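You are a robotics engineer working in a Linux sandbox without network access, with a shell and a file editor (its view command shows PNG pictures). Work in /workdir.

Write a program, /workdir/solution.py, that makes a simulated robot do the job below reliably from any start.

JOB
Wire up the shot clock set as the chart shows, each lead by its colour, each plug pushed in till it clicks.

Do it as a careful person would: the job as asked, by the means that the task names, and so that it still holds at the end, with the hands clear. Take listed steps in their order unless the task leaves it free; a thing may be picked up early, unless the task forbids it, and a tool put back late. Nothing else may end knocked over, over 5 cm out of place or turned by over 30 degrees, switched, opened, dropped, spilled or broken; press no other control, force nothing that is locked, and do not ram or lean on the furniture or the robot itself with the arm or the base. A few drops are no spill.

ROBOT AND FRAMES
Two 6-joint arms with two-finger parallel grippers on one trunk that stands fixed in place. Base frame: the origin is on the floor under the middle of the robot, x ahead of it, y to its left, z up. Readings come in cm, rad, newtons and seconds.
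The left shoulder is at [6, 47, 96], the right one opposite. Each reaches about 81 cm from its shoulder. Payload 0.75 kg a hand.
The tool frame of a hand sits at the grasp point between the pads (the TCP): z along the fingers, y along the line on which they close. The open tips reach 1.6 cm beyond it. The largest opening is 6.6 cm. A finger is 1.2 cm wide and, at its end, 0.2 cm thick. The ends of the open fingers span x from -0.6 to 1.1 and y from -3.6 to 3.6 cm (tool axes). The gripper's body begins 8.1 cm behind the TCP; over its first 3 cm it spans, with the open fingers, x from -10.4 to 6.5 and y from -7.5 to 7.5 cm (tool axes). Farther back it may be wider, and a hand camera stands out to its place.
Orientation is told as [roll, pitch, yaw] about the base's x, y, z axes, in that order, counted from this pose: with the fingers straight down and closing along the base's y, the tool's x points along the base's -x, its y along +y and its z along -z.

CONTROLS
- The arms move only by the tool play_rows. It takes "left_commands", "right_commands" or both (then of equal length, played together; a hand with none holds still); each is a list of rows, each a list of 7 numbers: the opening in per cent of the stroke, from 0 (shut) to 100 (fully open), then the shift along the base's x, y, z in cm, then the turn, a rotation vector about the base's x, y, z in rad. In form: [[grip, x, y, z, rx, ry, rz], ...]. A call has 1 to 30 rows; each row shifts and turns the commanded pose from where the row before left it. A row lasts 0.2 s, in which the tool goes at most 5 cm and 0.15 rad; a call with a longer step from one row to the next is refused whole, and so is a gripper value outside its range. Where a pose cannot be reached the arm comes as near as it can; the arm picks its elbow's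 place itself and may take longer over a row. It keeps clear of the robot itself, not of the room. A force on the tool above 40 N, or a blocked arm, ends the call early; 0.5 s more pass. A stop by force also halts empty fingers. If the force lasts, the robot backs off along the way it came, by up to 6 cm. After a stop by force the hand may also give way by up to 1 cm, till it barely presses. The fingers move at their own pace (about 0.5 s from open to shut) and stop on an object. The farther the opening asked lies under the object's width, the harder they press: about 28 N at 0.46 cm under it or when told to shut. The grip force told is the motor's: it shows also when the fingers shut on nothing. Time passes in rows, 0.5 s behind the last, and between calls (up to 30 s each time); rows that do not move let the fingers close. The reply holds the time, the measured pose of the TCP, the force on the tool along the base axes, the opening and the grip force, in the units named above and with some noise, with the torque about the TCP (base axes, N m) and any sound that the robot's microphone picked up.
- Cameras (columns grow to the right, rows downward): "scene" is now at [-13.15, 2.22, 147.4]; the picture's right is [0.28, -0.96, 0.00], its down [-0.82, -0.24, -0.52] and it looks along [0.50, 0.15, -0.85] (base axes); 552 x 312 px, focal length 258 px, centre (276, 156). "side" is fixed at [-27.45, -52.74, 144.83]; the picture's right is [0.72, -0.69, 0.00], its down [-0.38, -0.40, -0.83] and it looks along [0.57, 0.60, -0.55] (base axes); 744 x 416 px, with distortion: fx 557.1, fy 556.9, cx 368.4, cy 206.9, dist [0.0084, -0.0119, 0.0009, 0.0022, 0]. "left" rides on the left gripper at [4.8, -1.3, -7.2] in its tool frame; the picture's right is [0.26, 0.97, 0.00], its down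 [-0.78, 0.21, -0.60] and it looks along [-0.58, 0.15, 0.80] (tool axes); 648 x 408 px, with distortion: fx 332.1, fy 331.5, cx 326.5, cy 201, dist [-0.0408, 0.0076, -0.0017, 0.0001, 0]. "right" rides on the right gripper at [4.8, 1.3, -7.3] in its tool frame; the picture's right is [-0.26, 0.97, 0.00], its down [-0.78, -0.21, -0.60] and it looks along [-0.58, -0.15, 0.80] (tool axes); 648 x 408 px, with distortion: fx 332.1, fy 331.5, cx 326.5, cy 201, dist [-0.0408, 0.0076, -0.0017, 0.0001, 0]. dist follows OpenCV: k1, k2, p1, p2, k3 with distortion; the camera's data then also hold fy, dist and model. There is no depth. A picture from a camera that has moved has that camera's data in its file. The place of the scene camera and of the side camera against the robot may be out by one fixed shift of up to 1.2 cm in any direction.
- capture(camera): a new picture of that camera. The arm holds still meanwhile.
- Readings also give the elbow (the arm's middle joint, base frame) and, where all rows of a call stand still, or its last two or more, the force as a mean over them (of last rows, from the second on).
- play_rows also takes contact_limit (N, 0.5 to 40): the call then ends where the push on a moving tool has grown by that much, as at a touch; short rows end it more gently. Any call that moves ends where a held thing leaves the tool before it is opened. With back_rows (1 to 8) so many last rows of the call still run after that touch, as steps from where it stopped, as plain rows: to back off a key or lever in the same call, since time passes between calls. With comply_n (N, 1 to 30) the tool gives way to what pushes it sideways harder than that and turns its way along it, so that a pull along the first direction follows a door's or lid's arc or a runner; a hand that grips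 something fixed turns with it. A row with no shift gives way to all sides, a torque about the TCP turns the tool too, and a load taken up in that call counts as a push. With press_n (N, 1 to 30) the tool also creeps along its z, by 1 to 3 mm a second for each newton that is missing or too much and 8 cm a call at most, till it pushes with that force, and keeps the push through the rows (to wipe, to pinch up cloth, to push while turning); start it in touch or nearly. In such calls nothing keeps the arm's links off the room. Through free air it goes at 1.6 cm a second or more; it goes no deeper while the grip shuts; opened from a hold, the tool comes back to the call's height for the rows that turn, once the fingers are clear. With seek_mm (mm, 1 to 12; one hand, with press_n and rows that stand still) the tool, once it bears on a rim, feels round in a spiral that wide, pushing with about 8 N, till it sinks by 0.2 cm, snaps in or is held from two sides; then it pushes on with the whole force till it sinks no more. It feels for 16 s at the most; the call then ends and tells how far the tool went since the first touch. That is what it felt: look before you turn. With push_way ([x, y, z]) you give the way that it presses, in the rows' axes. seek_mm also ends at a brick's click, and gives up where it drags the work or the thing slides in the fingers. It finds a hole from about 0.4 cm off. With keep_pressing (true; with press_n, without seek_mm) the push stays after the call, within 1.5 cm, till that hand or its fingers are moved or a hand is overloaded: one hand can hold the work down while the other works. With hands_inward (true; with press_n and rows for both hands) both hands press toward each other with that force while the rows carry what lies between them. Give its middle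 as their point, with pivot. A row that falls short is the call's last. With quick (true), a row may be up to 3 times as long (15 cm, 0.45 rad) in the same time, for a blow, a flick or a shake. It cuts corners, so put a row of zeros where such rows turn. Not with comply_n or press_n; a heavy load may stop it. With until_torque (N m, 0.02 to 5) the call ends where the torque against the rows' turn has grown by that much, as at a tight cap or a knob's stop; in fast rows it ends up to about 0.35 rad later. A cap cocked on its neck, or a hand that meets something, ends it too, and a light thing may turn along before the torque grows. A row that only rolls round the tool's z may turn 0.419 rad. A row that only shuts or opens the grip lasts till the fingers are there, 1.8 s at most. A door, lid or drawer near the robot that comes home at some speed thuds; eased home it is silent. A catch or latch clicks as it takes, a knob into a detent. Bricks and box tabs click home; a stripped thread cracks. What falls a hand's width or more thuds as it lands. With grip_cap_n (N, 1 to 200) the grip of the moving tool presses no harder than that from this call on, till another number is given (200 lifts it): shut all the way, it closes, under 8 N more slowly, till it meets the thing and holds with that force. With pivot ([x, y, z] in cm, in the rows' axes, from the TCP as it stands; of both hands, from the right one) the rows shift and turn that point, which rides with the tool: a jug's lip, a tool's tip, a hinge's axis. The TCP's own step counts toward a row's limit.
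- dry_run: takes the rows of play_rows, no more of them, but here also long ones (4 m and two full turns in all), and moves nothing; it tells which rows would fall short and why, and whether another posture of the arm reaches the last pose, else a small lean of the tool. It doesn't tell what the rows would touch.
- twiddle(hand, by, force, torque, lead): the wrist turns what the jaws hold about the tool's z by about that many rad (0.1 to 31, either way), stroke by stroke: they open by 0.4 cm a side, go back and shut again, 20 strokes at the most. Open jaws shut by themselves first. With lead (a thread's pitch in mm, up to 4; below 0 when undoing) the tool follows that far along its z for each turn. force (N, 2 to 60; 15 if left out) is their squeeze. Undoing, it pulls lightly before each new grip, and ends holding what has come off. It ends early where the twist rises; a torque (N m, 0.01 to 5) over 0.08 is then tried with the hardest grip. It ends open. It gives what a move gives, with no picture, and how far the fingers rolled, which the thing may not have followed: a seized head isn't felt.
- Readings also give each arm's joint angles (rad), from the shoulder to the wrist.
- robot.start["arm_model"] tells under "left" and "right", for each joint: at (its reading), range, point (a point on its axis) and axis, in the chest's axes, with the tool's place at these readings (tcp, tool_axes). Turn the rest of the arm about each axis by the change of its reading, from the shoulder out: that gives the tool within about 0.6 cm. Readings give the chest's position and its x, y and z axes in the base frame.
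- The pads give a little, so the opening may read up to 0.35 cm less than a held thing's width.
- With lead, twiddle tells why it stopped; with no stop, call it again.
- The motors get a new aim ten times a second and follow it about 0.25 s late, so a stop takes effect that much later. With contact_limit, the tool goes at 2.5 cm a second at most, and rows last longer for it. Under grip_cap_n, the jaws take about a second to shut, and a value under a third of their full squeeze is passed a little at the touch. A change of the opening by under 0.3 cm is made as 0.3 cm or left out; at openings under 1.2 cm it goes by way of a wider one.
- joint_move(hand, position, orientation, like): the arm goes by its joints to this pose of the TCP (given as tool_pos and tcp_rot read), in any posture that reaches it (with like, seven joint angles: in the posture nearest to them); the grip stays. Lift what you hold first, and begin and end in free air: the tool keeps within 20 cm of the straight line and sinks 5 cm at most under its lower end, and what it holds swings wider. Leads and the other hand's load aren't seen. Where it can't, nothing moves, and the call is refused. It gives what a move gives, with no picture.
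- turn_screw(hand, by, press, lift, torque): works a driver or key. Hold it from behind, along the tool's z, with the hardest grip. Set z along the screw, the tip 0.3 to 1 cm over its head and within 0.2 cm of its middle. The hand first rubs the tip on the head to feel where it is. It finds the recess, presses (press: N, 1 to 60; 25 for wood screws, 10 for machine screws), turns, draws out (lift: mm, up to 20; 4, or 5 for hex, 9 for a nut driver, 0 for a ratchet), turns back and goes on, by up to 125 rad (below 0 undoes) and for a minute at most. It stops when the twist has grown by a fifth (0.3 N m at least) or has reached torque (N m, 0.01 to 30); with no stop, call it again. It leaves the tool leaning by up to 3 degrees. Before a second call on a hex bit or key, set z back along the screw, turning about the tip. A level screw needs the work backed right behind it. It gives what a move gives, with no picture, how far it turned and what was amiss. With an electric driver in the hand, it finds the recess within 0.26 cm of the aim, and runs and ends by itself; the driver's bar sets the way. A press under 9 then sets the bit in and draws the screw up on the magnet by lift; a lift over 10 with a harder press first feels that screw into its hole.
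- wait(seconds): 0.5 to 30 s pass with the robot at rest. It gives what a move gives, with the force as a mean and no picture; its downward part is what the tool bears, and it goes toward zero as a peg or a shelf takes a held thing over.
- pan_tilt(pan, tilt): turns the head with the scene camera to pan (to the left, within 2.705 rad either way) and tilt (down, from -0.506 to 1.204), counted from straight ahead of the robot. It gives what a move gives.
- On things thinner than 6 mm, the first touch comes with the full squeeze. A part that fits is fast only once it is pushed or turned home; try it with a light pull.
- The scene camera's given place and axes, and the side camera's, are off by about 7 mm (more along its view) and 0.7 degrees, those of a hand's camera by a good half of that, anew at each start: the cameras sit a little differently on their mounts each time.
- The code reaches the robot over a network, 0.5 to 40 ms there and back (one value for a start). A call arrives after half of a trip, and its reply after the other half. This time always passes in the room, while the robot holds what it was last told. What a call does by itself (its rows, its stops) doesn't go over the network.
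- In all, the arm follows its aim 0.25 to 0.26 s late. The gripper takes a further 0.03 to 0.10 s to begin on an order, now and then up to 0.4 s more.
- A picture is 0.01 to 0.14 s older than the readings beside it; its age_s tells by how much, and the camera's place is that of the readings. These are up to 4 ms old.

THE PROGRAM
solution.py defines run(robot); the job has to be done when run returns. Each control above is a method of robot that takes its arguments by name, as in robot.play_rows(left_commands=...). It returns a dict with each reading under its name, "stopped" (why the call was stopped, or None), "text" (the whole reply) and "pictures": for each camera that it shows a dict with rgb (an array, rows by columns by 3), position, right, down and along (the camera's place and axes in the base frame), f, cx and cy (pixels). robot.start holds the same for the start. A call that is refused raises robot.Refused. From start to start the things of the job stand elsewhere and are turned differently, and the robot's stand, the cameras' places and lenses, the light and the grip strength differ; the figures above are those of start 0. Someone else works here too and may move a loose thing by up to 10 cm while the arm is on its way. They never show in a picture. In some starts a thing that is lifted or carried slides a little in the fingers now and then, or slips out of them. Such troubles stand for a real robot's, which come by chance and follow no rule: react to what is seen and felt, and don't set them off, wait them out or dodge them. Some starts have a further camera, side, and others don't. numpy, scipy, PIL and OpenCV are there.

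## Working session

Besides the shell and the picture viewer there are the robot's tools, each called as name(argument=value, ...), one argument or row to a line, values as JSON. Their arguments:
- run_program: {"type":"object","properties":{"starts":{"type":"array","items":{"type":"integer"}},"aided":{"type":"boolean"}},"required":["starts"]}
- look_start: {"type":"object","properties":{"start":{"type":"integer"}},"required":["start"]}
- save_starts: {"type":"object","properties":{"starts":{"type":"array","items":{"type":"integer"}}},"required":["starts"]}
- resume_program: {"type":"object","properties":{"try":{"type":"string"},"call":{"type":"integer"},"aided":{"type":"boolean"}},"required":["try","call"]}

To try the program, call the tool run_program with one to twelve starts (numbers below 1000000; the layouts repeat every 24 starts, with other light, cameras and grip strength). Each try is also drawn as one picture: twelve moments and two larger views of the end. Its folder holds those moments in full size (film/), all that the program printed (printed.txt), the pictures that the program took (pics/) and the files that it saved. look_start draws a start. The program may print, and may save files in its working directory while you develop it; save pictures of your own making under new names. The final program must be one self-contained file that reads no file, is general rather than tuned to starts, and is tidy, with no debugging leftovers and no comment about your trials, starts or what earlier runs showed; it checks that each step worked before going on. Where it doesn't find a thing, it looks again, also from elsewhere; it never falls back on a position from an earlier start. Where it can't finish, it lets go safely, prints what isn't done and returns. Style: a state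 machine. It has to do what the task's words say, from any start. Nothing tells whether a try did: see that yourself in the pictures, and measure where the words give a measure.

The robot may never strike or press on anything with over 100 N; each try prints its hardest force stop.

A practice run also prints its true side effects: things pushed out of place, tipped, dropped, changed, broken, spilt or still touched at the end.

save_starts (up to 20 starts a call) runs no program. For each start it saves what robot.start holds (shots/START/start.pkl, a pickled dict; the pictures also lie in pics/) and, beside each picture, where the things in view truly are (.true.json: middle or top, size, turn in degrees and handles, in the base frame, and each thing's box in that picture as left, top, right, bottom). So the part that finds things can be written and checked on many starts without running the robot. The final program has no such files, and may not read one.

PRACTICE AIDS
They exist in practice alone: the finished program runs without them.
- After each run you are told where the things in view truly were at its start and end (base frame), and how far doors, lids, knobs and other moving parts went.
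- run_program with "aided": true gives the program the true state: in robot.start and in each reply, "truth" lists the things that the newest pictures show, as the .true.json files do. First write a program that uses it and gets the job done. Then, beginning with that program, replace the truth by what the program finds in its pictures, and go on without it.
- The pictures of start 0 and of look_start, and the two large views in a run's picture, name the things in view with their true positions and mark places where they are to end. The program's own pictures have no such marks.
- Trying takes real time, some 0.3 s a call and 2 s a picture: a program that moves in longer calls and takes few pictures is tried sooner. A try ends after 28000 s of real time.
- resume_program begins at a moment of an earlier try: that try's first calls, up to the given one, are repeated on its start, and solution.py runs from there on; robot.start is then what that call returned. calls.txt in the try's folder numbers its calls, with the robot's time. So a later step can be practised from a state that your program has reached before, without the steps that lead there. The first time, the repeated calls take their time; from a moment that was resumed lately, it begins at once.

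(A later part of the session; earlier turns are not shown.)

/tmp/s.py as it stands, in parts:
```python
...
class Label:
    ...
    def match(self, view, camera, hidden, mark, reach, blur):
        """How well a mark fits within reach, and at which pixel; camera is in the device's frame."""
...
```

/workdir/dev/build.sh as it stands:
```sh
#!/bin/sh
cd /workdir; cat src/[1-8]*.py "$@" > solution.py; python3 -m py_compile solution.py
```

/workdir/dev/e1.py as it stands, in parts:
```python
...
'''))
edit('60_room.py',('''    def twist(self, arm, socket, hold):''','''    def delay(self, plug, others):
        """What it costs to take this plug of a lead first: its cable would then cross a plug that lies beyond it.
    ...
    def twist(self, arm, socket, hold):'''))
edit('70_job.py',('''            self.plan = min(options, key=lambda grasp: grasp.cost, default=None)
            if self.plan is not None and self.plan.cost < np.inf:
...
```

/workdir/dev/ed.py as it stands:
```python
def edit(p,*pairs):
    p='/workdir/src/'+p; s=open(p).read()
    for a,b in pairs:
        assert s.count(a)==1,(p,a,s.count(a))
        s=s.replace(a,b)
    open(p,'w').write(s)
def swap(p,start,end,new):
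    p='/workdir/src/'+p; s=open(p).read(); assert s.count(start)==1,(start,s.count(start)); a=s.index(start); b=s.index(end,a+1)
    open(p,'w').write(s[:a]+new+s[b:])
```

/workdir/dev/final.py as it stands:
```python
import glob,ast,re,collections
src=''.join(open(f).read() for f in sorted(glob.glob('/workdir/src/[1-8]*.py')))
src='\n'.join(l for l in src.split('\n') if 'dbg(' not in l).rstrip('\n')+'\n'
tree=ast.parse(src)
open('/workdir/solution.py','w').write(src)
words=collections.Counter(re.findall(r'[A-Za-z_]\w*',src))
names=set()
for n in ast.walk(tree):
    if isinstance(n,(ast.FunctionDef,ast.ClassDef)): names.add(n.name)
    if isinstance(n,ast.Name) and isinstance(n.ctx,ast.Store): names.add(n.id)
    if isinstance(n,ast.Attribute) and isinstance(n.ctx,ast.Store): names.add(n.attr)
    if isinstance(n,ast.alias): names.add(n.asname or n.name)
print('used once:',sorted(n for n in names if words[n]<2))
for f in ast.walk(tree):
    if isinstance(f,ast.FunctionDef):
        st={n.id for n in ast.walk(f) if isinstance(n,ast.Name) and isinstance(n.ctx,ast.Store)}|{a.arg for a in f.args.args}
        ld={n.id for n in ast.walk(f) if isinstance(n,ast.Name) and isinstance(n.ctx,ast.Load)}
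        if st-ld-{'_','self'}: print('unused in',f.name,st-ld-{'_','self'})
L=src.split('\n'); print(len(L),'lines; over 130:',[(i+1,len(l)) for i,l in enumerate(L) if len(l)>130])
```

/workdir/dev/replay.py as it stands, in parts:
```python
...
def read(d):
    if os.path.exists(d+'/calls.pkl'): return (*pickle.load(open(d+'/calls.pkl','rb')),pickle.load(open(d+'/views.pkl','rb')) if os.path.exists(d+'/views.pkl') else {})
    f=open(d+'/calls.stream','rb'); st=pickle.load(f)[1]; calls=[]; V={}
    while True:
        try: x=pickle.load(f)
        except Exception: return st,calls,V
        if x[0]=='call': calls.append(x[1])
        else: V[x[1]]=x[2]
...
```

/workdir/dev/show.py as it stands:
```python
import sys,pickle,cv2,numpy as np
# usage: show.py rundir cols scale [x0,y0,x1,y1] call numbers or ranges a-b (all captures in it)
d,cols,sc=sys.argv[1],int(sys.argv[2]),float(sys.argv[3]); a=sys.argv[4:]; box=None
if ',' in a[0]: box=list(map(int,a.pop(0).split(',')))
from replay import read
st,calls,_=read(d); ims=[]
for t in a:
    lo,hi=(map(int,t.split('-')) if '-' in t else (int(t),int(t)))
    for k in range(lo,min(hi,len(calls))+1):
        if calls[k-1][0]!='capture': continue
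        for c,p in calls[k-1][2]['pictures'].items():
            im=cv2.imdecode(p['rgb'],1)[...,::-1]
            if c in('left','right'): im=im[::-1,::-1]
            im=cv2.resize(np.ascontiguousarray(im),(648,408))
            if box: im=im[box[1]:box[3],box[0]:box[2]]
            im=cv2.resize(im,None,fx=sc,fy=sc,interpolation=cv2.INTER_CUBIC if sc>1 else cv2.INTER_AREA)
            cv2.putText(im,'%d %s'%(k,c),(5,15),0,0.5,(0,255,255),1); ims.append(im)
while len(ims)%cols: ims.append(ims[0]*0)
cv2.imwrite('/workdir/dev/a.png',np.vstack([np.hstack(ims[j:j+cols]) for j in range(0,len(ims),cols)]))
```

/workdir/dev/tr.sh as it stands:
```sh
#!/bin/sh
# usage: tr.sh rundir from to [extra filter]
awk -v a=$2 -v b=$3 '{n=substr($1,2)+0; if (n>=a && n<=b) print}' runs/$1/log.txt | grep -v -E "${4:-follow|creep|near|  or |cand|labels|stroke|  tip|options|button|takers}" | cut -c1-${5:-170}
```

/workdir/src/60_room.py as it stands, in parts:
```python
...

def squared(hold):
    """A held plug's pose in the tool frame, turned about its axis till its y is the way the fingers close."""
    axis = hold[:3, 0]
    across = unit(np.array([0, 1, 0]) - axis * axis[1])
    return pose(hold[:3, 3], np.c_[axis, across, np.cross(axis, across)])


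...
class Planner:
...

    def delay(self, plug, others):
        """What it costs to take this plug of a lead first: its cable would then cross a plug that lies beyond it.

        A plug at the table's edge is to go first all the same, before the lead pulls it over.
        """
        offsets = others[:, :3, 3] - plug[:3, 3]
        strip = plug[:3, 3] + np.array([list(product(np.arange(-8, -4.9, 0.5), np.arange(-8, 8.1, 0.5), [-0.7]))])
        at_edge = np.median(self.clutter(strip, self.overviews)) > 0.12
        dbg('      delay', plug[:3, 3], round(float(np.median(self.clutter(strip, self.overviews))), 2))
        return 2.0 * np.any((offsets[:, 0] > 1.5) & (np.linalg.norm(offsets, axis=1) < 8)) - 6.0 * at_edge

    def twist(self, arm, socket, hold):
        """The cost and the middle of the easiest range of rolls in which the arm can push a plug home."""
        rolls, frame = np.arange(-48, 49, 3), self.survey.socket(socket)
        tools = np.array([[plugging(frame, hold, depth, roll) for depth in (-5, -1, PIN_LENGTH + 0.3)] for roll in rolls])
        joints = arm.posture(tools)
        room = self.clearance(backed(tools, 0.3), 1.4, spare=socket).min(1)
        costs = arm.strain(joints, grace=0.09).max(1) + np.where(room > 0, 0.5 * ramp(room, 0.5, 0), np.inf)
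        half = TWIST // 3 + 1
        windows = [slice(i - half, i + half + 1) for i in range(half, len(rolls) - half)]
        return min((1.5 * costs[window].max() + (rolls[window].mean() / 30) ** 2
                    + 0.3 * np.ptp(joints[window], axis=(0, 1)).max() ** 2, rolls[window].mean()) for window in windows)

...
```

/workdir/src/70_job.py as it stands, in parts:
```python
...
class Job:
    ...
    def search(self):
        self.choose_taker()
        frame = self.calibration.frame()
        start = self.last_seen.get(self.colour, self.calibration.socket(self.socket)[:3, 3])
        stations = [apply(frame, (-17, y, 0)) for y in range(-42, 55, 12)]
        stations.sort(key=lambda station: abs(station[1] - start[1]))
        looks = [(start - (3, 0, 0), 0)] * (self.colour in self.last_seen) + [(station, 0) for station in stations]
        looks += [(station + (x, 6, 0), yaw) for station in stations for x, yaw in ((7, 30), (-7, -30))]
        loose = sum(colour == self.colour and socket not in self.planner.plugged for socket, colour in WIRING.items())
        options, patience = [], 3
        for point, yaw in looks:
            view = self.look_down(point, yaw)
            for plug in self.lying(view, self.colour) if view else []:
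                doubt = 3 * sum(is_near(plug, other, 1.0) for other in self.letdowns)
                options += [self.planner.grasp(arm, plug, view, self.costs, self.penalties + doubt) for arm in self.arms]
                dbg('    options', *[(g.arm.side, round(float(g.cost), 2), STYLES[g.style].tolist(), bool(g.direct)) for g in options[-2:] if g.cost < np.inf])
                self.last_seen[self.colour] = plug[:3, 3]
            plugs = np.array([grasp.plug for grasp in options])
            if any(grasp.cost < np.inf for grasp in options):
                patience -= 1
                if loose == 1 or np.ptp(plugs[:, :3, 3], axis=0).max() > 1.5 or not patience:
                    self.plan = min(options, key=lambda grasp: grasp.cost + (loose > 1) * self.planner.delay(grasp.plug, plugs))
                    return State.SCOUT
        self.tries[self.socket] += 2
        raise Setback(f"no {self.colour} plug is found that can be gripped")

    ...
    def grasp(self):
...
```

```bash
cd /workdir && python3 dev/final.py && cp solution.py old/final_v2.py && cp -r src old/src_v7 && cat dev/last.py | head -30; n=$(grep "SETBACK the plug is not seen" runs/035_start182/log.txt | cut -d' ' -f1 | tr -d '#'); echo $n; sh dev/tr.sh 035_start182 $((n-22)) $((n+22)) "creep|cand|labels|stroke|  tip|button|takers|delay" 170
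```

```text
used once: ['carry', 'choose', 'inspect', 'locate', 'recover', 'regrip', 'release', 'scout', 'seat', 'stage']
1716 lines; over 130: []
import sys,glob,cv2,numpy as np
rows=[]
for d in sys.argv[1:]:
    F=sorted(glob.glob(d+'/pics/*.png'))
    F=[f for f in F if 'left' in f or 'right' in f][-7:]
    ims=[cv2.resize(cv2.imread(f)[::-1,::-1][130:390,170:490],(256,208),interpolation=cv2.INTER_AREA) for f in F]
    r=np.hstack(ims); cv2.putText(r,d.split('start')[-1],(4,20),0,.7,(0,255,0),2); rows.append(r)
cv2.imwrite('dev/a.png',np.vstack(rows))
502
#480     follow left 12 [44. 43. 49. 29. 99. 59.] miss [ 0.17 -0.05 -0.28] [-0.1   0.93 -1.1   0.05  0.6   0.63]
#482     follow left 3 [ 48.  44.  46.  27. 105.  50.] miss [ 0.12  0.11 -0.07] [-0.1   0.42 -0.61 -0.18  0.61  0.39]
#484     follow left 8 [38. 25. 80. 23. 94. 36.] miss [-0.19  0.12 -0.04] [ 0.21 -0.48  0.74 -0.35 -0.42 -0.  ]
#486     follow left 9 [50. 39. 58. 36. 81. 56.] miss [0.06 0.04 0.13] [-0.1  -0.14  0.02  0.06  0.04  0.01]
#487     options ('left', 8.76, [0.0, -12.0, 0.0, -1.1, 3.0], False) ('right', 7.71, [15.0, 0.0, 0.0, -1.1, 3.0], False)
#487 SCOUT horn INPUT left
#487       spot [35.29  1.97 73.7 ] 0 3.73 0.04
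#488     follow left 21 [ -1. -23. 115.   1.  87.  -1.] miss [-0.02  0.12 -1.01] [ 0.73  0.55  1.56 -1.21 -1.32  0.78]
#489     follow right 21 [49. 38. 60. 27. 81. 55.] miss [ 0.19 -0.09 -0.16] [-0.42  0.37 -0.14  0.58  0.2  -0.51]
#490 GRASP horn INPUT right
#491     follow right 17 [ 52.  36.  85.   8.  45. -33.] miss [ 0.21 -0.02 -0.21] [ 0.3  -0.22  0.96 -1.5  -2.06  1.81]
#492       near 0.68 [-0.   -0.09  0.01] 0.47
#492         or 0.75 [ 0.6  -0.61  0.04] 0.53
#492         or 0.75 [ 0.44 -0.83 -0.26] 0.78
#492         or 0.75 [ 0.24 -0.8  -0.09] 0.84
#492     partly hidden [38.65 -1.59 73.88]
#492     replan 6.37 [15.0, 0.0, 0.0, -2.3, 2.3] False
#493     follow right 4 [ 53.  43.  78.   1.  50. -17.] miss [ 0.22  0.11 -0.13] [ 0.19  0.16  0.02 -1.04 -0.83  1.3 ]
#495     plug [38.57 -1.79 73.69] [ 5.16  7.41 66.87]
#500 MEM 226 real 2216 cpu 165 sim 904.0
#500     closed 1.48
#501     follow right 4 [ 53.  40.  77.   0.  55. -16.] miss [-0.02  0.37  0.81] [ 0.48 -1.17  0.61 -0.65 -1.01  0.61]
#502       near 0.58 [-0.02 -0.06 -0.01] 0.32
#502         or 0.58 [-0.05 -0.01  1.44] 0.34
#502 SETBACK the plug is not seen in the fingers
#502 RECOVER horn INPUT right
#503 STAGE horn INPUT right
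#503       spot [39.79  4.97 73.7 ] 0 3.8 0.06
#504     follow right 17 [ 60.  44.  72. -15.  45.  71.] miss [-2.8   2.21  0.45] [ 2.99  0.12 -1.27  2.09  0.7  -1.63]
#504 SETBACK the right arm fell short
#504 RECOVER horn INPUT right
#506     follow right 13 [ 60.  49.  73. -17.  39.  73.] miss [ 0.11 -0.49 -0.78] [-0.32  0.81 -0.16  0.03  0.48  0.19]
#508     follow right 4 [ 68.  41.  78. -15.  41.  72.] miss [ 3.31 -2.23  0.2 ] [-3.72 -0.89  1.29 -1.06 -0.04  0.6 ]
#508 SETBACK the right arm fell short
#508 CHOOSE horn INPUT right
#508 SEARCH horn INPUT right
#509     follow right 11 [44. 45. 46. 26. 96. 42.] miss [-0.7   0.07 -0.33] [ 0.43 -1.02  2.69  0.38 -1.32 -1.77]
#510     options ('left', 5.42, [40.0, 0.0, 0.0, -1.9, 1.8], True) ('right', 11.75, [0.0, 0.0, 0.0, -1.9, 1.8], False)
#510 SCOUT horn INPUT right
#511     follow right 19 [ -0. -21. 112.   0.  88.   0.] miss [-0.95 -0.03 -1.72] [ 0.23 -1.14  4.21 -0.4  -2.27 -0.04]
#512     follow left 12 [ 23.  10. 120.  -5.  34.  30.] miss [-0.09  0.28 -0.08] [-0.18 -0.04  0.23 -0.41  0.17  0.27]
#513 GRASP horn INPUT left
#514     follow left 16 [ 66.  31. 112. -84.  23. 116.] miss [-0.33  0.24 -0.12] [ 0.13 -0.32  0.03  4.03 -0.25 -3.86]
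#515     replan 5.23 [40.0, 0.0, 0.0, -1.9, 1.8] True
#516     follow left 3 [ 63.  37. 106. -85.  20. 113.] miss [-0.2   0.11  0.05] [ 0.02 -0.36 -0.22  4.84 -0.28 -5.26]
#518     plug [38.13  0.22 73.76] [ -4.69  -0.77 -32.89]
#523     closed 1.33
#524     follow left 4 [ 65.  31. 110. -79.  20. 108.] miss [-0.15  0.08  0.34] [ 0.01 -0.72  0.28  1.73 -0.22 -1.77]
```

```bash
cd /workdir && python3 dev/show.py runs/035_start182 3 0.8 487 492 495 502 510 515; python3 - <<'E'
import sys; sys.path.insert(0,'dev')
from replay import *
st,calls,_=read('runs/035_start182')
for k in range(499,510):
    e=calls[k-1][2]
    if calls[k-1][0]=='play_rows': print(k,e['right_tool_pos'],e['right_force'],e['right_gripper_width'],e.get('heard'))
E
```

```text
499 [38.11, -3.27, 75.36] [-7.1, -10.1, 5.7] 2.33 None
500 [38.17, -3.16, 75.27] [-4.6, -6.3, 4.9] 1.48 None
501 [37.93, -4.45, 81.38] [9.0, 10.8, -8.7] 1.48 None
503 [37.76, -4.45, 81.41] [-6.0, -8.5, -2.4] 1.48 None
504 [38.67, 1.8, 81.42] [-1.9, -20.2, 0.1] 1.33 None
505 [38.65, 1.81, 81.42] [3.5, -9.2, -2.1] 1.33 None
506 [38.44, 2.36, 76.69] [1.4, -11.0, 6.6] 1.33 None
507 [35.29, 4.44, 76.66] [-3.0, -4.6, 3.9] 2.44 None
508 [30.32, 5.33, 82.08] [6.0, 15.0, -6.1] 2.44 None
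509 [38.12, -4.28, 94.08] [-15.9, -14.0, -3.3] 6.6 None
```

View /workdir/dev/a.png

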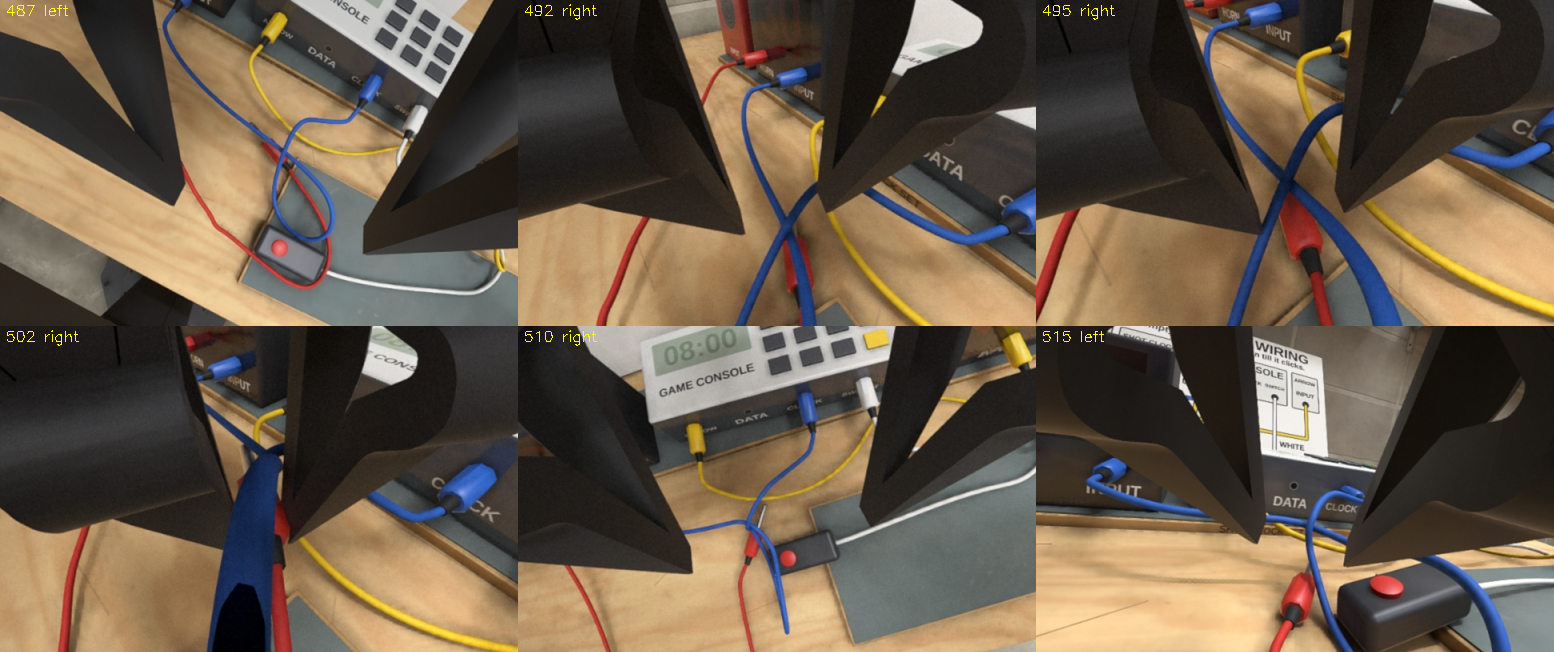

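```bash
cd /workdir && cat > dev/red.py <<'E'
import glob,re,sys
R=[]
for f in sorted(glob.glob('runs/029*/log.txt')+glob.glob('runs/03[3-9]*/log.txt')+glob.glob('runs/04*/log.txt')):
    if len(sys.argv)>1 and f[5:8]<sys.argv[1]: continue
    out=[]
    for l in open(f):
        if ' GRASP ' in l: s=' '.join(l.split()[2:4]); side=l.split()[4][0]
        if 'replan' in l: c=l.split()[2]
        m=re.match(r'#(\d+)     plug \[(.*)\] \[(.*)\]',l)
        if m and s in('clock HORN','horn INPUT')+(('clock INPUT','console CLOCK') if len(sys.argv)>2 else ()): p=list(map(float,m[2].split())); out.append('%s(%.0f,%.0f,%.1f|%.0f c%.1f)'%('r' if 'orn' in s.lower() else 'b',*p,float(m[3].split()[2]),float(c)))
    k=int(f.split('start')[1].split('/')[0]); R.append((k%24,k,' '.join(out)))
for r in sorted(R): print(*r)
E
python3 dev/red.py
```

```text
0 96 r(27,38,73.9|87 c1.3) r(23,38,74.0|84 c3.8)
0 144 r(27,38,73.8|86 c1.3) r(23,38,74.0|85 c3.2)
0 168 r(26,38,73.8|85 c1.6) r(23,38,73.8|81 c3.8)
1 145 
1 169 r(34,35,74.3|104 c1.6) r(31,33,73.9|96 c1.7)
1 193 r(34,35,74.3|106 c2.5) r(31,33,73.8|91 c1.9)
1 217 r(36,30,73.8|119 c1.4) r(31,24,73.9|124 c2.9)
3 147 r(33,41,73.5|102 c2.1) r(29,39,73.6|89 c3.1)
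4 100 r(35,40,73.8|80 c1.3) r(31,40,73.8|81 c3.2)
4 148 r(35,40,73.9|81 c1.1) r(31,41,73.8|81 c2.9)
5 149 r(38,33,74.0|80 c0.6) r(34,34,73.9|79 c1.3)
6 102 r(33,38,73.9|90 c0.8) r(29,35,73.8|97 c2.1)
6 150 r(33,38,74.0|90 c0.8) r(29,37,74.0|96 c1.8)
7 151 r(36,32,73.9|92 c1.0) r(33,32,73.8|74 c2.6)
8 152 r(37,29,73.7|89 c1.2) r(34,30,73.7|99 c1.6)
9 153 r(37,33,73.8|90 c0.9) r(33,33,73.6|96 c3.7)
10 106 r(42,32,73.8|89 c0.6) r(38,32,73.9|90 c1.1)
10 154 r(42,32,73.8|90 c0.6) r(38,32,73.8|94 c1.2)
11 155 r(37,31,73.8|87 c0.7) r(33,31,73.9|89 c1.9)
12 156 r(31,36,73.8|93 c1.4) r(27,34,73.8|91 c3.5)
13 133 r(36,31,73.6|93 c0.8) r(32,30,73.7|104 c2.1)
14 134 r(36,34,73.7|91 c0.8) r(32,34,73.6|92 c1.8)
14 158 r(36,34,73.7|92 c0.8) r(32,34,73.6|92 c1.8)
14 182 r(33,-0,74.0|119 c5.3) r(37,6,73.7|48 c1.2) r(39,-2,73.7|67 c6.4) r(38,0,73.8|-33 c5.2)
15 135 r(33,33,73.9|111 c1.3) r(52,20,73.9|92 c7.8) r(52,21,73.9|83 c11.2) r(52,21,73.7|81 c9.7) r(44,29,74.0|17 c1.3)
15 159 r(32,33,73.9|114 c0.9) r(48,19,73.6|122 c9.0) r(37,35,73.8|156 c2.5)
16 112 r(37,33,73.7|90 c0.5) r(33,33,73.8|88 c1.3)
16 136 r(37,33,73.7|90 c0.5) r(33,33,73.7|84 c1.3)
17 113 r(38,33,73.8|89 c0.5) r(34,33,73.8|89 c1.3)
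17 137 r(39,15,73.8|84 c5.0) r(31,28,73.9|123 c2.2)
18 114 r(37,32,73.8|89 c0.6) r(33,32,73.8|89 c1.7)
18 138 r(37,32,73.8|89 c0.7) r(33,33,73.7|91 c1.8)
18 162 r(37,32,73.9|89 c0.7) r(33,32,73.8|92 c1.9)
19 115 r(37,33,73.4|90 c1.0) r(33,33,73.6|89 c2.2)
19 139 r(37,33,73.6|90 c0.9) r(33,33,73.8|89 c2.0)
19 163 r(37,33,73.6|90 c0.8) r(33,33,73.7|89 c2.2)
20 140 r(36,16,73.7|113 c2.6) r(30,23,73.8|67 c1.9)
21 117 r(37,28,73.7|90 c0.6) r(33,28,73.6|89 c1.5)
21 141 r(37,28,73.6|90 c1.2) r(33,28,73.6|89 c1.6)
22 118 r(36,40,73.7|90 c0.9) r(32,40,73.9|82 c2.1)
22 142 r(36,40,73.8|91 c1.1) r(32,40,73.9|84 c2.1)
23 143 r(37,33,73.7|89 c0.8) r(33,33,73.8|87 c1.8)
```

```bash
cd /workdir && for r in 035_start182 034_start158 033_start137 033_start140; do echo $r; awk '/SEARCH clock INPUT/{p=1} /SEARCH clock HORN/{p=0} p' runs/$r/log.txt | grep -E "SETBACK|replan|  plug |STAGE|SEARCH|spot" | cut -c1-100; done
```

```text
035_start182
#254 SEARCH clock INPUT left
#260     replan 1.3 [30.0, 12.0, 0.0, -1.9, 3.0] True
#263     plug [23.93 28.78 73.57] [-2.16 -2.54 98.93]
#311 SEARCH console CLOCK left
#313       spot [39.27  1.95 73.7 ] 20 2.68 0.07
#317     replan 5.06 [15.0, 0.0, 0.0, -1.9, 3.0] False
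#320     plug [27.98 29.23 73.65] [-7.99 -0.31 99.45]
#327 STAGE console CLOCK left
#327       spot [39.27  3.45 73.7 ] 20 2.03 0.02
#336 SEARCH console CLOCK left
#343     replan 1.79 [30.0, 12.0, 12.0, -1.9, 3.0] True
#346     plug [39.88  2.   73.5 ] [ -0.65  10.19 -29.64]
034_start158
#270 SEARCH clock INPUT left
#276     replan 0.98 [30.0, 0.0, 0.0, -1.9, 3.0] True
#279     plug [27.88 29.29 73.66] [-11.44  -1.12  99.46]
#325 SEARCH console CLOCK left
#327       spot [40.3  -1.19 73.7 ] 20 1.61 0.0
#331     replan 5.44 [0.0, 12.0, 0.0, -1.9, 3.0] False
#334     plug [24.33 28.28 73.73] [ 0.11  1.98 83.66]
#341 STAGE console CLOCK left
#341       spot [40.3  -1.19 73.7 ] 20 1.62 0.0
#350 SEARCH console CLOCK left
#357     replan 1.1 [30.0, 12.0, 0.0, -1.9, 3.0] True
#360     plug [41.07 -2.65 73.67] [ -6.06   7.1  -27.69]
033_start137
#222 SEARCH clock INPUT left
#228     replan 0.65 [30.0, 12.0, 0.0, -1.9, 3.0] True
#231     plug [25.77 33.7  73.81] [ 0.09  0.22 82.76]
#278 SEARCH console CLOCK left
#280       spot [44.63 -3.85 73.7 ] 0 1.95 0.0
#284     replan 5.05 [30.0, 0.0, 0.0, -1.9, 3.0] False
#287     plug [29.62 33.33 73.77] [-8.34 -0.59 91.3 ]
#294 STAGE console CLOCK left
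#294       spot [41.63 -3.85 73.7 ] 0 1.53 0.01
#302 SEARCH console CLOCK left
#309     replan 1.42 [30.0, 0.0, 0.0, -1.9, 3.0] True
#312     plug [41.41 -5.1  73.88] [ 11.07   9.34 -28.84]
033_start140
#224 SEARCH clock INPUT left
#230     replan 0.58 [30.0, 0.0, 0.0, -1.9, 3.0] True
#233     plug [40.63 42.23 73.84] [ 9.88  0.53 99.18]
#282 SEARCH console CLOCK left
#284       spot [37.22 -1.58 73.7 ] 0 2.44 0.05
#288     replan 5.19 [15.0, 0.0, 0.0, -1.9, 3.0] False
#291     plug [36.98 37.22 73.69] [-11.14   0.14 105.52]
#298 STAGE console CLOCK left
#298       spot [44.72 -1.58 73.7 ] 0 2.77 0.02
#306 SEARCH console CLOCK left
#313     replan 1.37 [30.0, 0.0, 0.0, -1.9, 3.0] True
#316     plug [44.86 -2.28 73.86] [15.8   9.53 -2.92]
```

```bash
cd /workdir && cat > dev/blue.py <<'E'
import glob,re,sys
R=[]
for f in sorted(glob.glob('runs/029*/log.txt')+glob.glob('runs/03[3-9]*/log.txt')+glob.glob('runs/04*/log.txt')):
    if len(sys.argv)>1 and f[5:8]<sys.argv[1]: continue
    out=[]; s=''; D={}
    for l in open(f):
        if ' GRASP ' in l or ' SEARCH ' in l: s=' '.join(l.split()[2:4])
        m=re.match(r'#(\d+)       delay \[(.*)\] (.*)',l)
        if m and s=='clock INPUT' and not out: D[round(float(m[2].split()[0]),1)]=m[3]
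        m=re.match(r'#(\d+)     plug \[(.*)\] \[(.*)\]',l)
        if m and s in('clock INPUT','console CLOCK'): p=list(map(float,m[2].split())); out.append('(%.0f,%.0f|%.0f)'%(*p[:2],float(m[3].split()[2])))
    k=int(f.split('start')[1].split('/')[0]); R.append((k%24,k,D,' '.join(out)))
for r in sorted(R,key=lambda r:r[:2]): print(*r)
E
python3 dev/blue.py
```

```text
0 96 {33.2: '0.0', 29.2: '0.0'} (33,48|89) (31,41|60)
0 144 {34.0: '0.0', 30.0: '0.0'} (34,48|88) (30,47|84)
0 168 {29.8: '0.0', 33.8: '0.0'} (34,48|88) (30,46|83)
1 145 {43.3: '0.0', 39.5: '0.0'} (43,43|69) (39,44|72) (37,-1|-25)
1 169 {39.4: '0.0', 43.1: '0.0'} (43,40|85) (37,33|93) (37,-2|-22)
1 193 {39.2: '0.0', 43.1: '0.0'} (43,40|84) (37,34|89) (40,3|15)
1 217 {39.1: '0.0', 43.0: '0.0'} (43,40|91) (38,35|82) (35,10|-4) (37,3|20)
3 147 {42.7: '0.0', 38.8: '0.0'} (39,48|102) (43,48|96) (29,4|110)
4 100 {27.8: '0.0', 23.9: '0.12'} (28,31|59) (23,33|65) (39,6|-4)
4 148 {23.6: '0.07', 27.6: '0.0'} (27,32|61) (23,33|63) (38,7|-4)
5 149 {39.9: '0.0', 38.1: '0.0'} (40,20|88) (44,24|69) (38,20|71) (38,11|42)
6 102 {24.1: '0.6', 20.0: '0.6'} (24,36|106) (21,35|95) (37,-0|-38)
6 150 {24.1: '0.6', 20.2: '0.6'} (24,36|105) (21,35|94) (40,-1|-39) (34,-2|-57)
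7 151 {28.3: '0.0', 24.2: '0.12'} (24,37|90) (28,37|89)
8 152 {25.5: '0.17', 29.4: '0.0'} (25,28|99) (29,28|99) (41,-1|-6)
9 153 {28.7: '0.0', 24.8: '0.47'} (25,36|100) (29,37|100) (34,-1|-9)
10 106 {34.1: '0.0', 30.1: '0.1'} (34,27|76) (30,28|60) (41,-2|-31)
10 154 {34.1: '0.0', 30.1: '0.44'} (30,28|73) (35,27|91) (38,1|31)
11 155 {29.5: '0.0', 25.5: '0.6'} (26,30|95) (30,31|94) (37,1|23) (38,-3|-5)
12 156 {23.5: '0.0', 19.6: '0.6'} (20,35|101) (24,36|101)
13 133 {23.9: '0.24', 27.9: '0.0'} (24,35|99) (28,35|99) (35,6|-23)
14 134 {28.0: '0.0', 24.0: '0.0'} (28,29|100) (24,28|83) (36,1|-19)
14 158 {24.1: '0.0', 28.0: '0.0'} (28,29|99) (24,28|84) (41,-3|-28)
14 182 {27.9: '0.0', 24.0: '0.28'} (24,29|99) (28,29|99) (40,2|-30)
15 135 {29.2: '0.0', 25.2: '0.45'} (25,32|97) (29,33|97) (26,6|110)
15 159 {29.2: '0.0', 25.1: '0.01'} (29,33|96) (25,32|93) (35,-3|-39)
16 112 {29.1: '0.0', 25.0: '0.12'} (29,37|90) (24,37|71) (40,-1|-22)
16 136 {28.8: '0.0', 24.8: '0.38'} (25,37|90) (29,37|92) (43,2|-23)
17 113 {25.9: '0.07', 29.9: '0.0'} (30,33|83) (25,34|69) (43,-3|-28)
17 137 {29.9: '0.0', 25.9: '0.46'} (26,34|83) (30,33|91) (41,-5|-29)
18 114 {29.9: '0.0', 25.9: '0.1'} (30,30|86) (26,31|81) (39,-4|-46)
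18 138 {29.9: '0.0', 25.9: '0.14'} (26,31|86) (30,31|86) (39,-1|-51)
18 162 {29.8: '0.0', 25.8: '0.2'} (26,31|86) (30,31|86) (38,-3|-71)
19 115 {28.0: '0.0', 24.2: '0.03'} (28,31|63) (24,32|61) (41,3|8)
19 139 {28.1: '0.0', 24.3: '0.21'} (24,32|58) (44,15|7) (29,30|110) (37,-2|-71)
19 163 {28.1: '0.0', 24.4: '0.21'} (24,32|59) (28,30|63) (24,33|65) (41,3|7)
20 140 {36.7: '0.0', 40.7: '0.0'} (41,42|99) (37,37|106) (45,-2|-3)
21 117 {24.6: '0.17', 28.6: '0.0'} (25,33|83) (29,32|88) (40,4|26)
21 141 {29.0: '0.0', 25.0: '0.06'} (29,33|83) (24,33|62) (40,-2|-25)
22 118 {28.8: '0.0', 24.8: '0.15'} (25,35|78) (29,35|88) (32,5|-25)
22 142 {29.0: '0.0', 25.0: '0.68'} (25,35|79) (29,35|90) (33,5|-15)
23 143 {29.1: '0.0', 25.2: '0.17'} (25,27|105) (29,28|106) (41,4|-14)
```

```bash
cd /workdir && for r in runs/02[678]*; do echo $r $(tail -1 $r/printed.txt | cut -c1-100); done; grep -E "SETBACK|  plug |STAGE|SEARCH|spot" runs/027_start60/log.txt | cut -c1-100 | sed -n 1,30p
```

```text
runs/026_start24 Not done: clock INPUT (blue), horn INPUT (red), clock HORN (red)
runs/026_start26 grasp, arrow INPUT: the right arm was stopped: stopped in row 8 (right hand): the force on the tool
runs/026_start29 All plugs are home.
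runs/026_start30 Not done: console SWITCH (white), arrow INPUT (yellow)
runs/027_start48 Not done: clock HORN (red)
runs/027_start51
runs/027_start52 All plugs are home.
runs/027_start55
runs/027_start56
runs/027_start57
runs/027_start58 search, console ARROW: no yellow plug is found that can be gripped
runs/027_start59 All plugs are home.
runs/027_start60 All plugs are home.
runs/027_start61 grasp, arrow INPUT: something is in the way of the fingers
runs/027_start62 grasp, clock INPUT: something is in the way of the fingers
runs/027_start63
runs/028_start75 All plugs are home.
runs/028_start77 All plugs are home.
runs/028_start80 All plugs are home.
runs/028_start82 All plugs are home.
runs/028_start85 All plugs are home.
runs/028_start87 All plugs are home.
runs/028_start88 Not done: console CLOCK (blue), clock INPUT (blue)
runs/028_start93 Not done: clock INPUT (blue)
#25 SEARCH console SWITCH right
#34     plug [34.56 -6.25 74.84] [-19.72  -1.4   81.52]
#79 SEARCH arrow INPUT right
#82       spot [31.95  6.56 73.7 ] 40 5.91 0.23
#89     plug [34.15 37.95 73.84] [ 4.03  0.37 90.57]
#96 STAGE arrow INPUT left
#96       spot [33.45  5.06 73.7 ] 20 2.28 0.0
#104 SEARCH arrow INPUT left
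#114     plug [33.56  4.59 73.77] [-11.72  -2.27  -4.73]
#160 SEARCH console CLOCK right
#170     plug [23.6  36.25 73.7 ] [  1.77   0.34 100.39]
#214 SEARCH console ARROW left
#229     plug [39.03 21.45 73.88] [ 1.76  0.41 72.47]
#279 SEARCH clock INPUT left
#288     plug [19.71 35.23 73.88] [  3.12   1.02 100.1 ]
#292 SETBACK something is in the way of the fingers
#294 SEARCH clock INPUT left
#303     plug [19.72 35.25 73.91] [  2.64   1.12 100.22]
#307 SETBACK something is in the way of the fingers
#309 SEARCH clock INPUT left
#318     plug [19.78 35.15 73.96] [ -1.02   1.41 100.37]
#324 SETBACK the left arm was stopped: stopped in row 3 (left hand): the held thing left the tool; t
#327 SEARCH clock INPUT left
#336     plug [19.57 35.51 73.82] [  2.3    1.05 100.04]
#383 SEARCH horn INPUT left
#392     plug [26.92 30.42 73.88] [-0.05  0.6  94.82]
#399 STAGE horn INPUT left
#399       spot [35.42 36.38 73.7 ] 40 0.72 0.0
#407 SEARCH horn INPUT left
#416     plug [33.44 35.69 73.87] [-10.07   7.41  86.17]
```

```bash
cd /workdir && for r in 028_start88 028_start93; do echo $r; grep -E "SETBACK|  plug |STAGE|SEARCH|spot" runs/$r/log.txt | cut -c1-100 | sed -n 9,26p; done; python3 - <<'E'
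import cv2,numpy as np
ims=[cv2.imread(f'runs/{r}/film.png')[600:1000,0:640] for r in('028_start88','028_start93')]
cv2.imwrite('dev/a.png',np.hstack(ims))
E
```

```text
028_start88
#147     plug [39.4  -1.72 73.64] [  8.93   0.04 -12.52]
#192 SEARCH console CLOCK right
#195       spot [40.63  3.35 73.7 ] 20 2.13 0.01
#202     plug [28.8  36.66 73.75] [-6.22  0.73 90.26]
#209 STAGE console CLOCK left
#209       spot [36.13 -1.15 73.7 ] 0 1.76 0.0
#217 SEARCH console CLOCK left
#285 SETBACK no blue plug is found that can be gripped
#286 SEARCH console CLOCK left
#354 SETBACK no blue plug is found that can be gripped
#355 SEARCH console CLOCK left
#423 SETBACK no blue plug is found that can be gripped
#424 SEARCH console ARROW left
#433     plug [39.53 11.7  73.82] [-0.06  0.62 93.52]
#481 SEARCH clock INPUT left
#549 SETBACK no blue plug is found that can be gripped
#550 SEARCH clock INPUT left
#618 SETBACK no blue plug is found that can be gripped
028_start93
#113     plug [38.62 -5.38 73.69] [ -9.73   1.3  -52.9 ]
#161 SEARCH console CLOCK right
#164       spot [36.86 -9.18 73.7 ] -20 2.44 0.0
#171     plug [28.83 32.68 73.75] [ 2.89  1.23 83.07]
#178 STAGE console CLOCK left
#178       spot [41.36 -4.68 73.7 ] 0 1.94 0.0
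#186 SEARCH console CLOCK left
#196     plug [41.26 -4.74 73.75] [ 11.97   2.3  -17.  ]
#241 SEARCH console ARROW right
#259     plug [44.58 17.93 73.65] [ 2.51 -0.27 64.44]
#302 SEARCH clock INPUT left
#370 SETBACK no blue plug is found that can be gripped
#371 SEARCH clock INPUT left
#439 SETBACK no blue plug is found that can be gripped
#440 SEARCH clock INPUT left
#508 SETBACK no blue plug is found that can be gripped
#509 SEARCH clock INPUT left
#577 SETBACK no blue plug is found that can be gripped
```

View /workdir/dev/a.png

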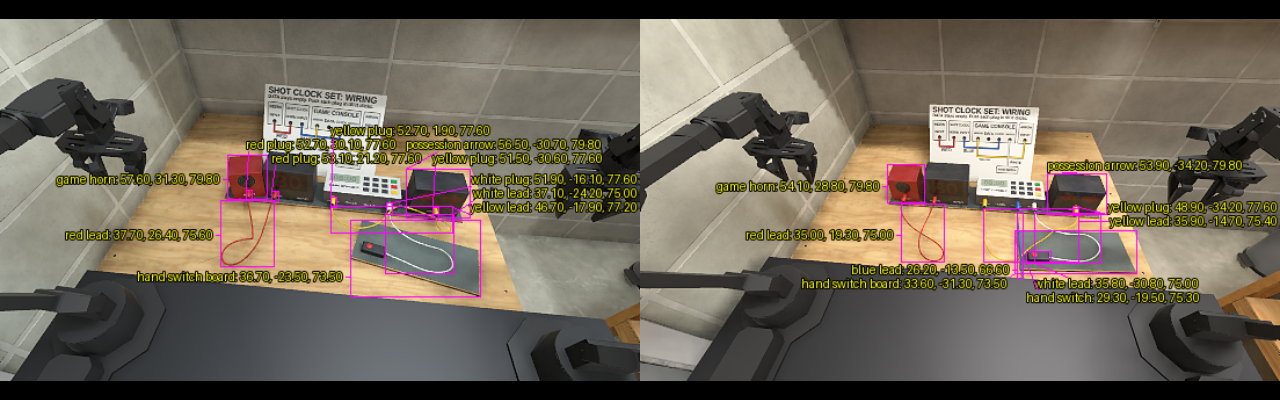

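```bash
cd /workdir && python3 - <<'E'
import sys; sys.path.insert(0,'dev')
from ed import edit,swap
swap('60_room.py','    def delay(self, plug, others):','    def twist(self','')
edit('60_room.py',
('''def squared(hold):''','''def crossing_cost(plug, others):
    """What it costs to take this plug of a lead first, if its cable would then cross a plug that lies beyond it."""
    offsets = others[:, :3, 3] - plug[:3, 3]
    return 2.0 * np.any((offsets[:, 0] > 1.5) & (np.linalg.norm(offsets, axis=1) < 8))


def squared(hold):'''))
edit('70_job.py',('self.planner.delay(grasp.plug, plugs)','crossing_cost(grasp.plug, plugs)'))
E
sh dev/build.sh dev/debug.py && echo ok
```

```text
ok
```

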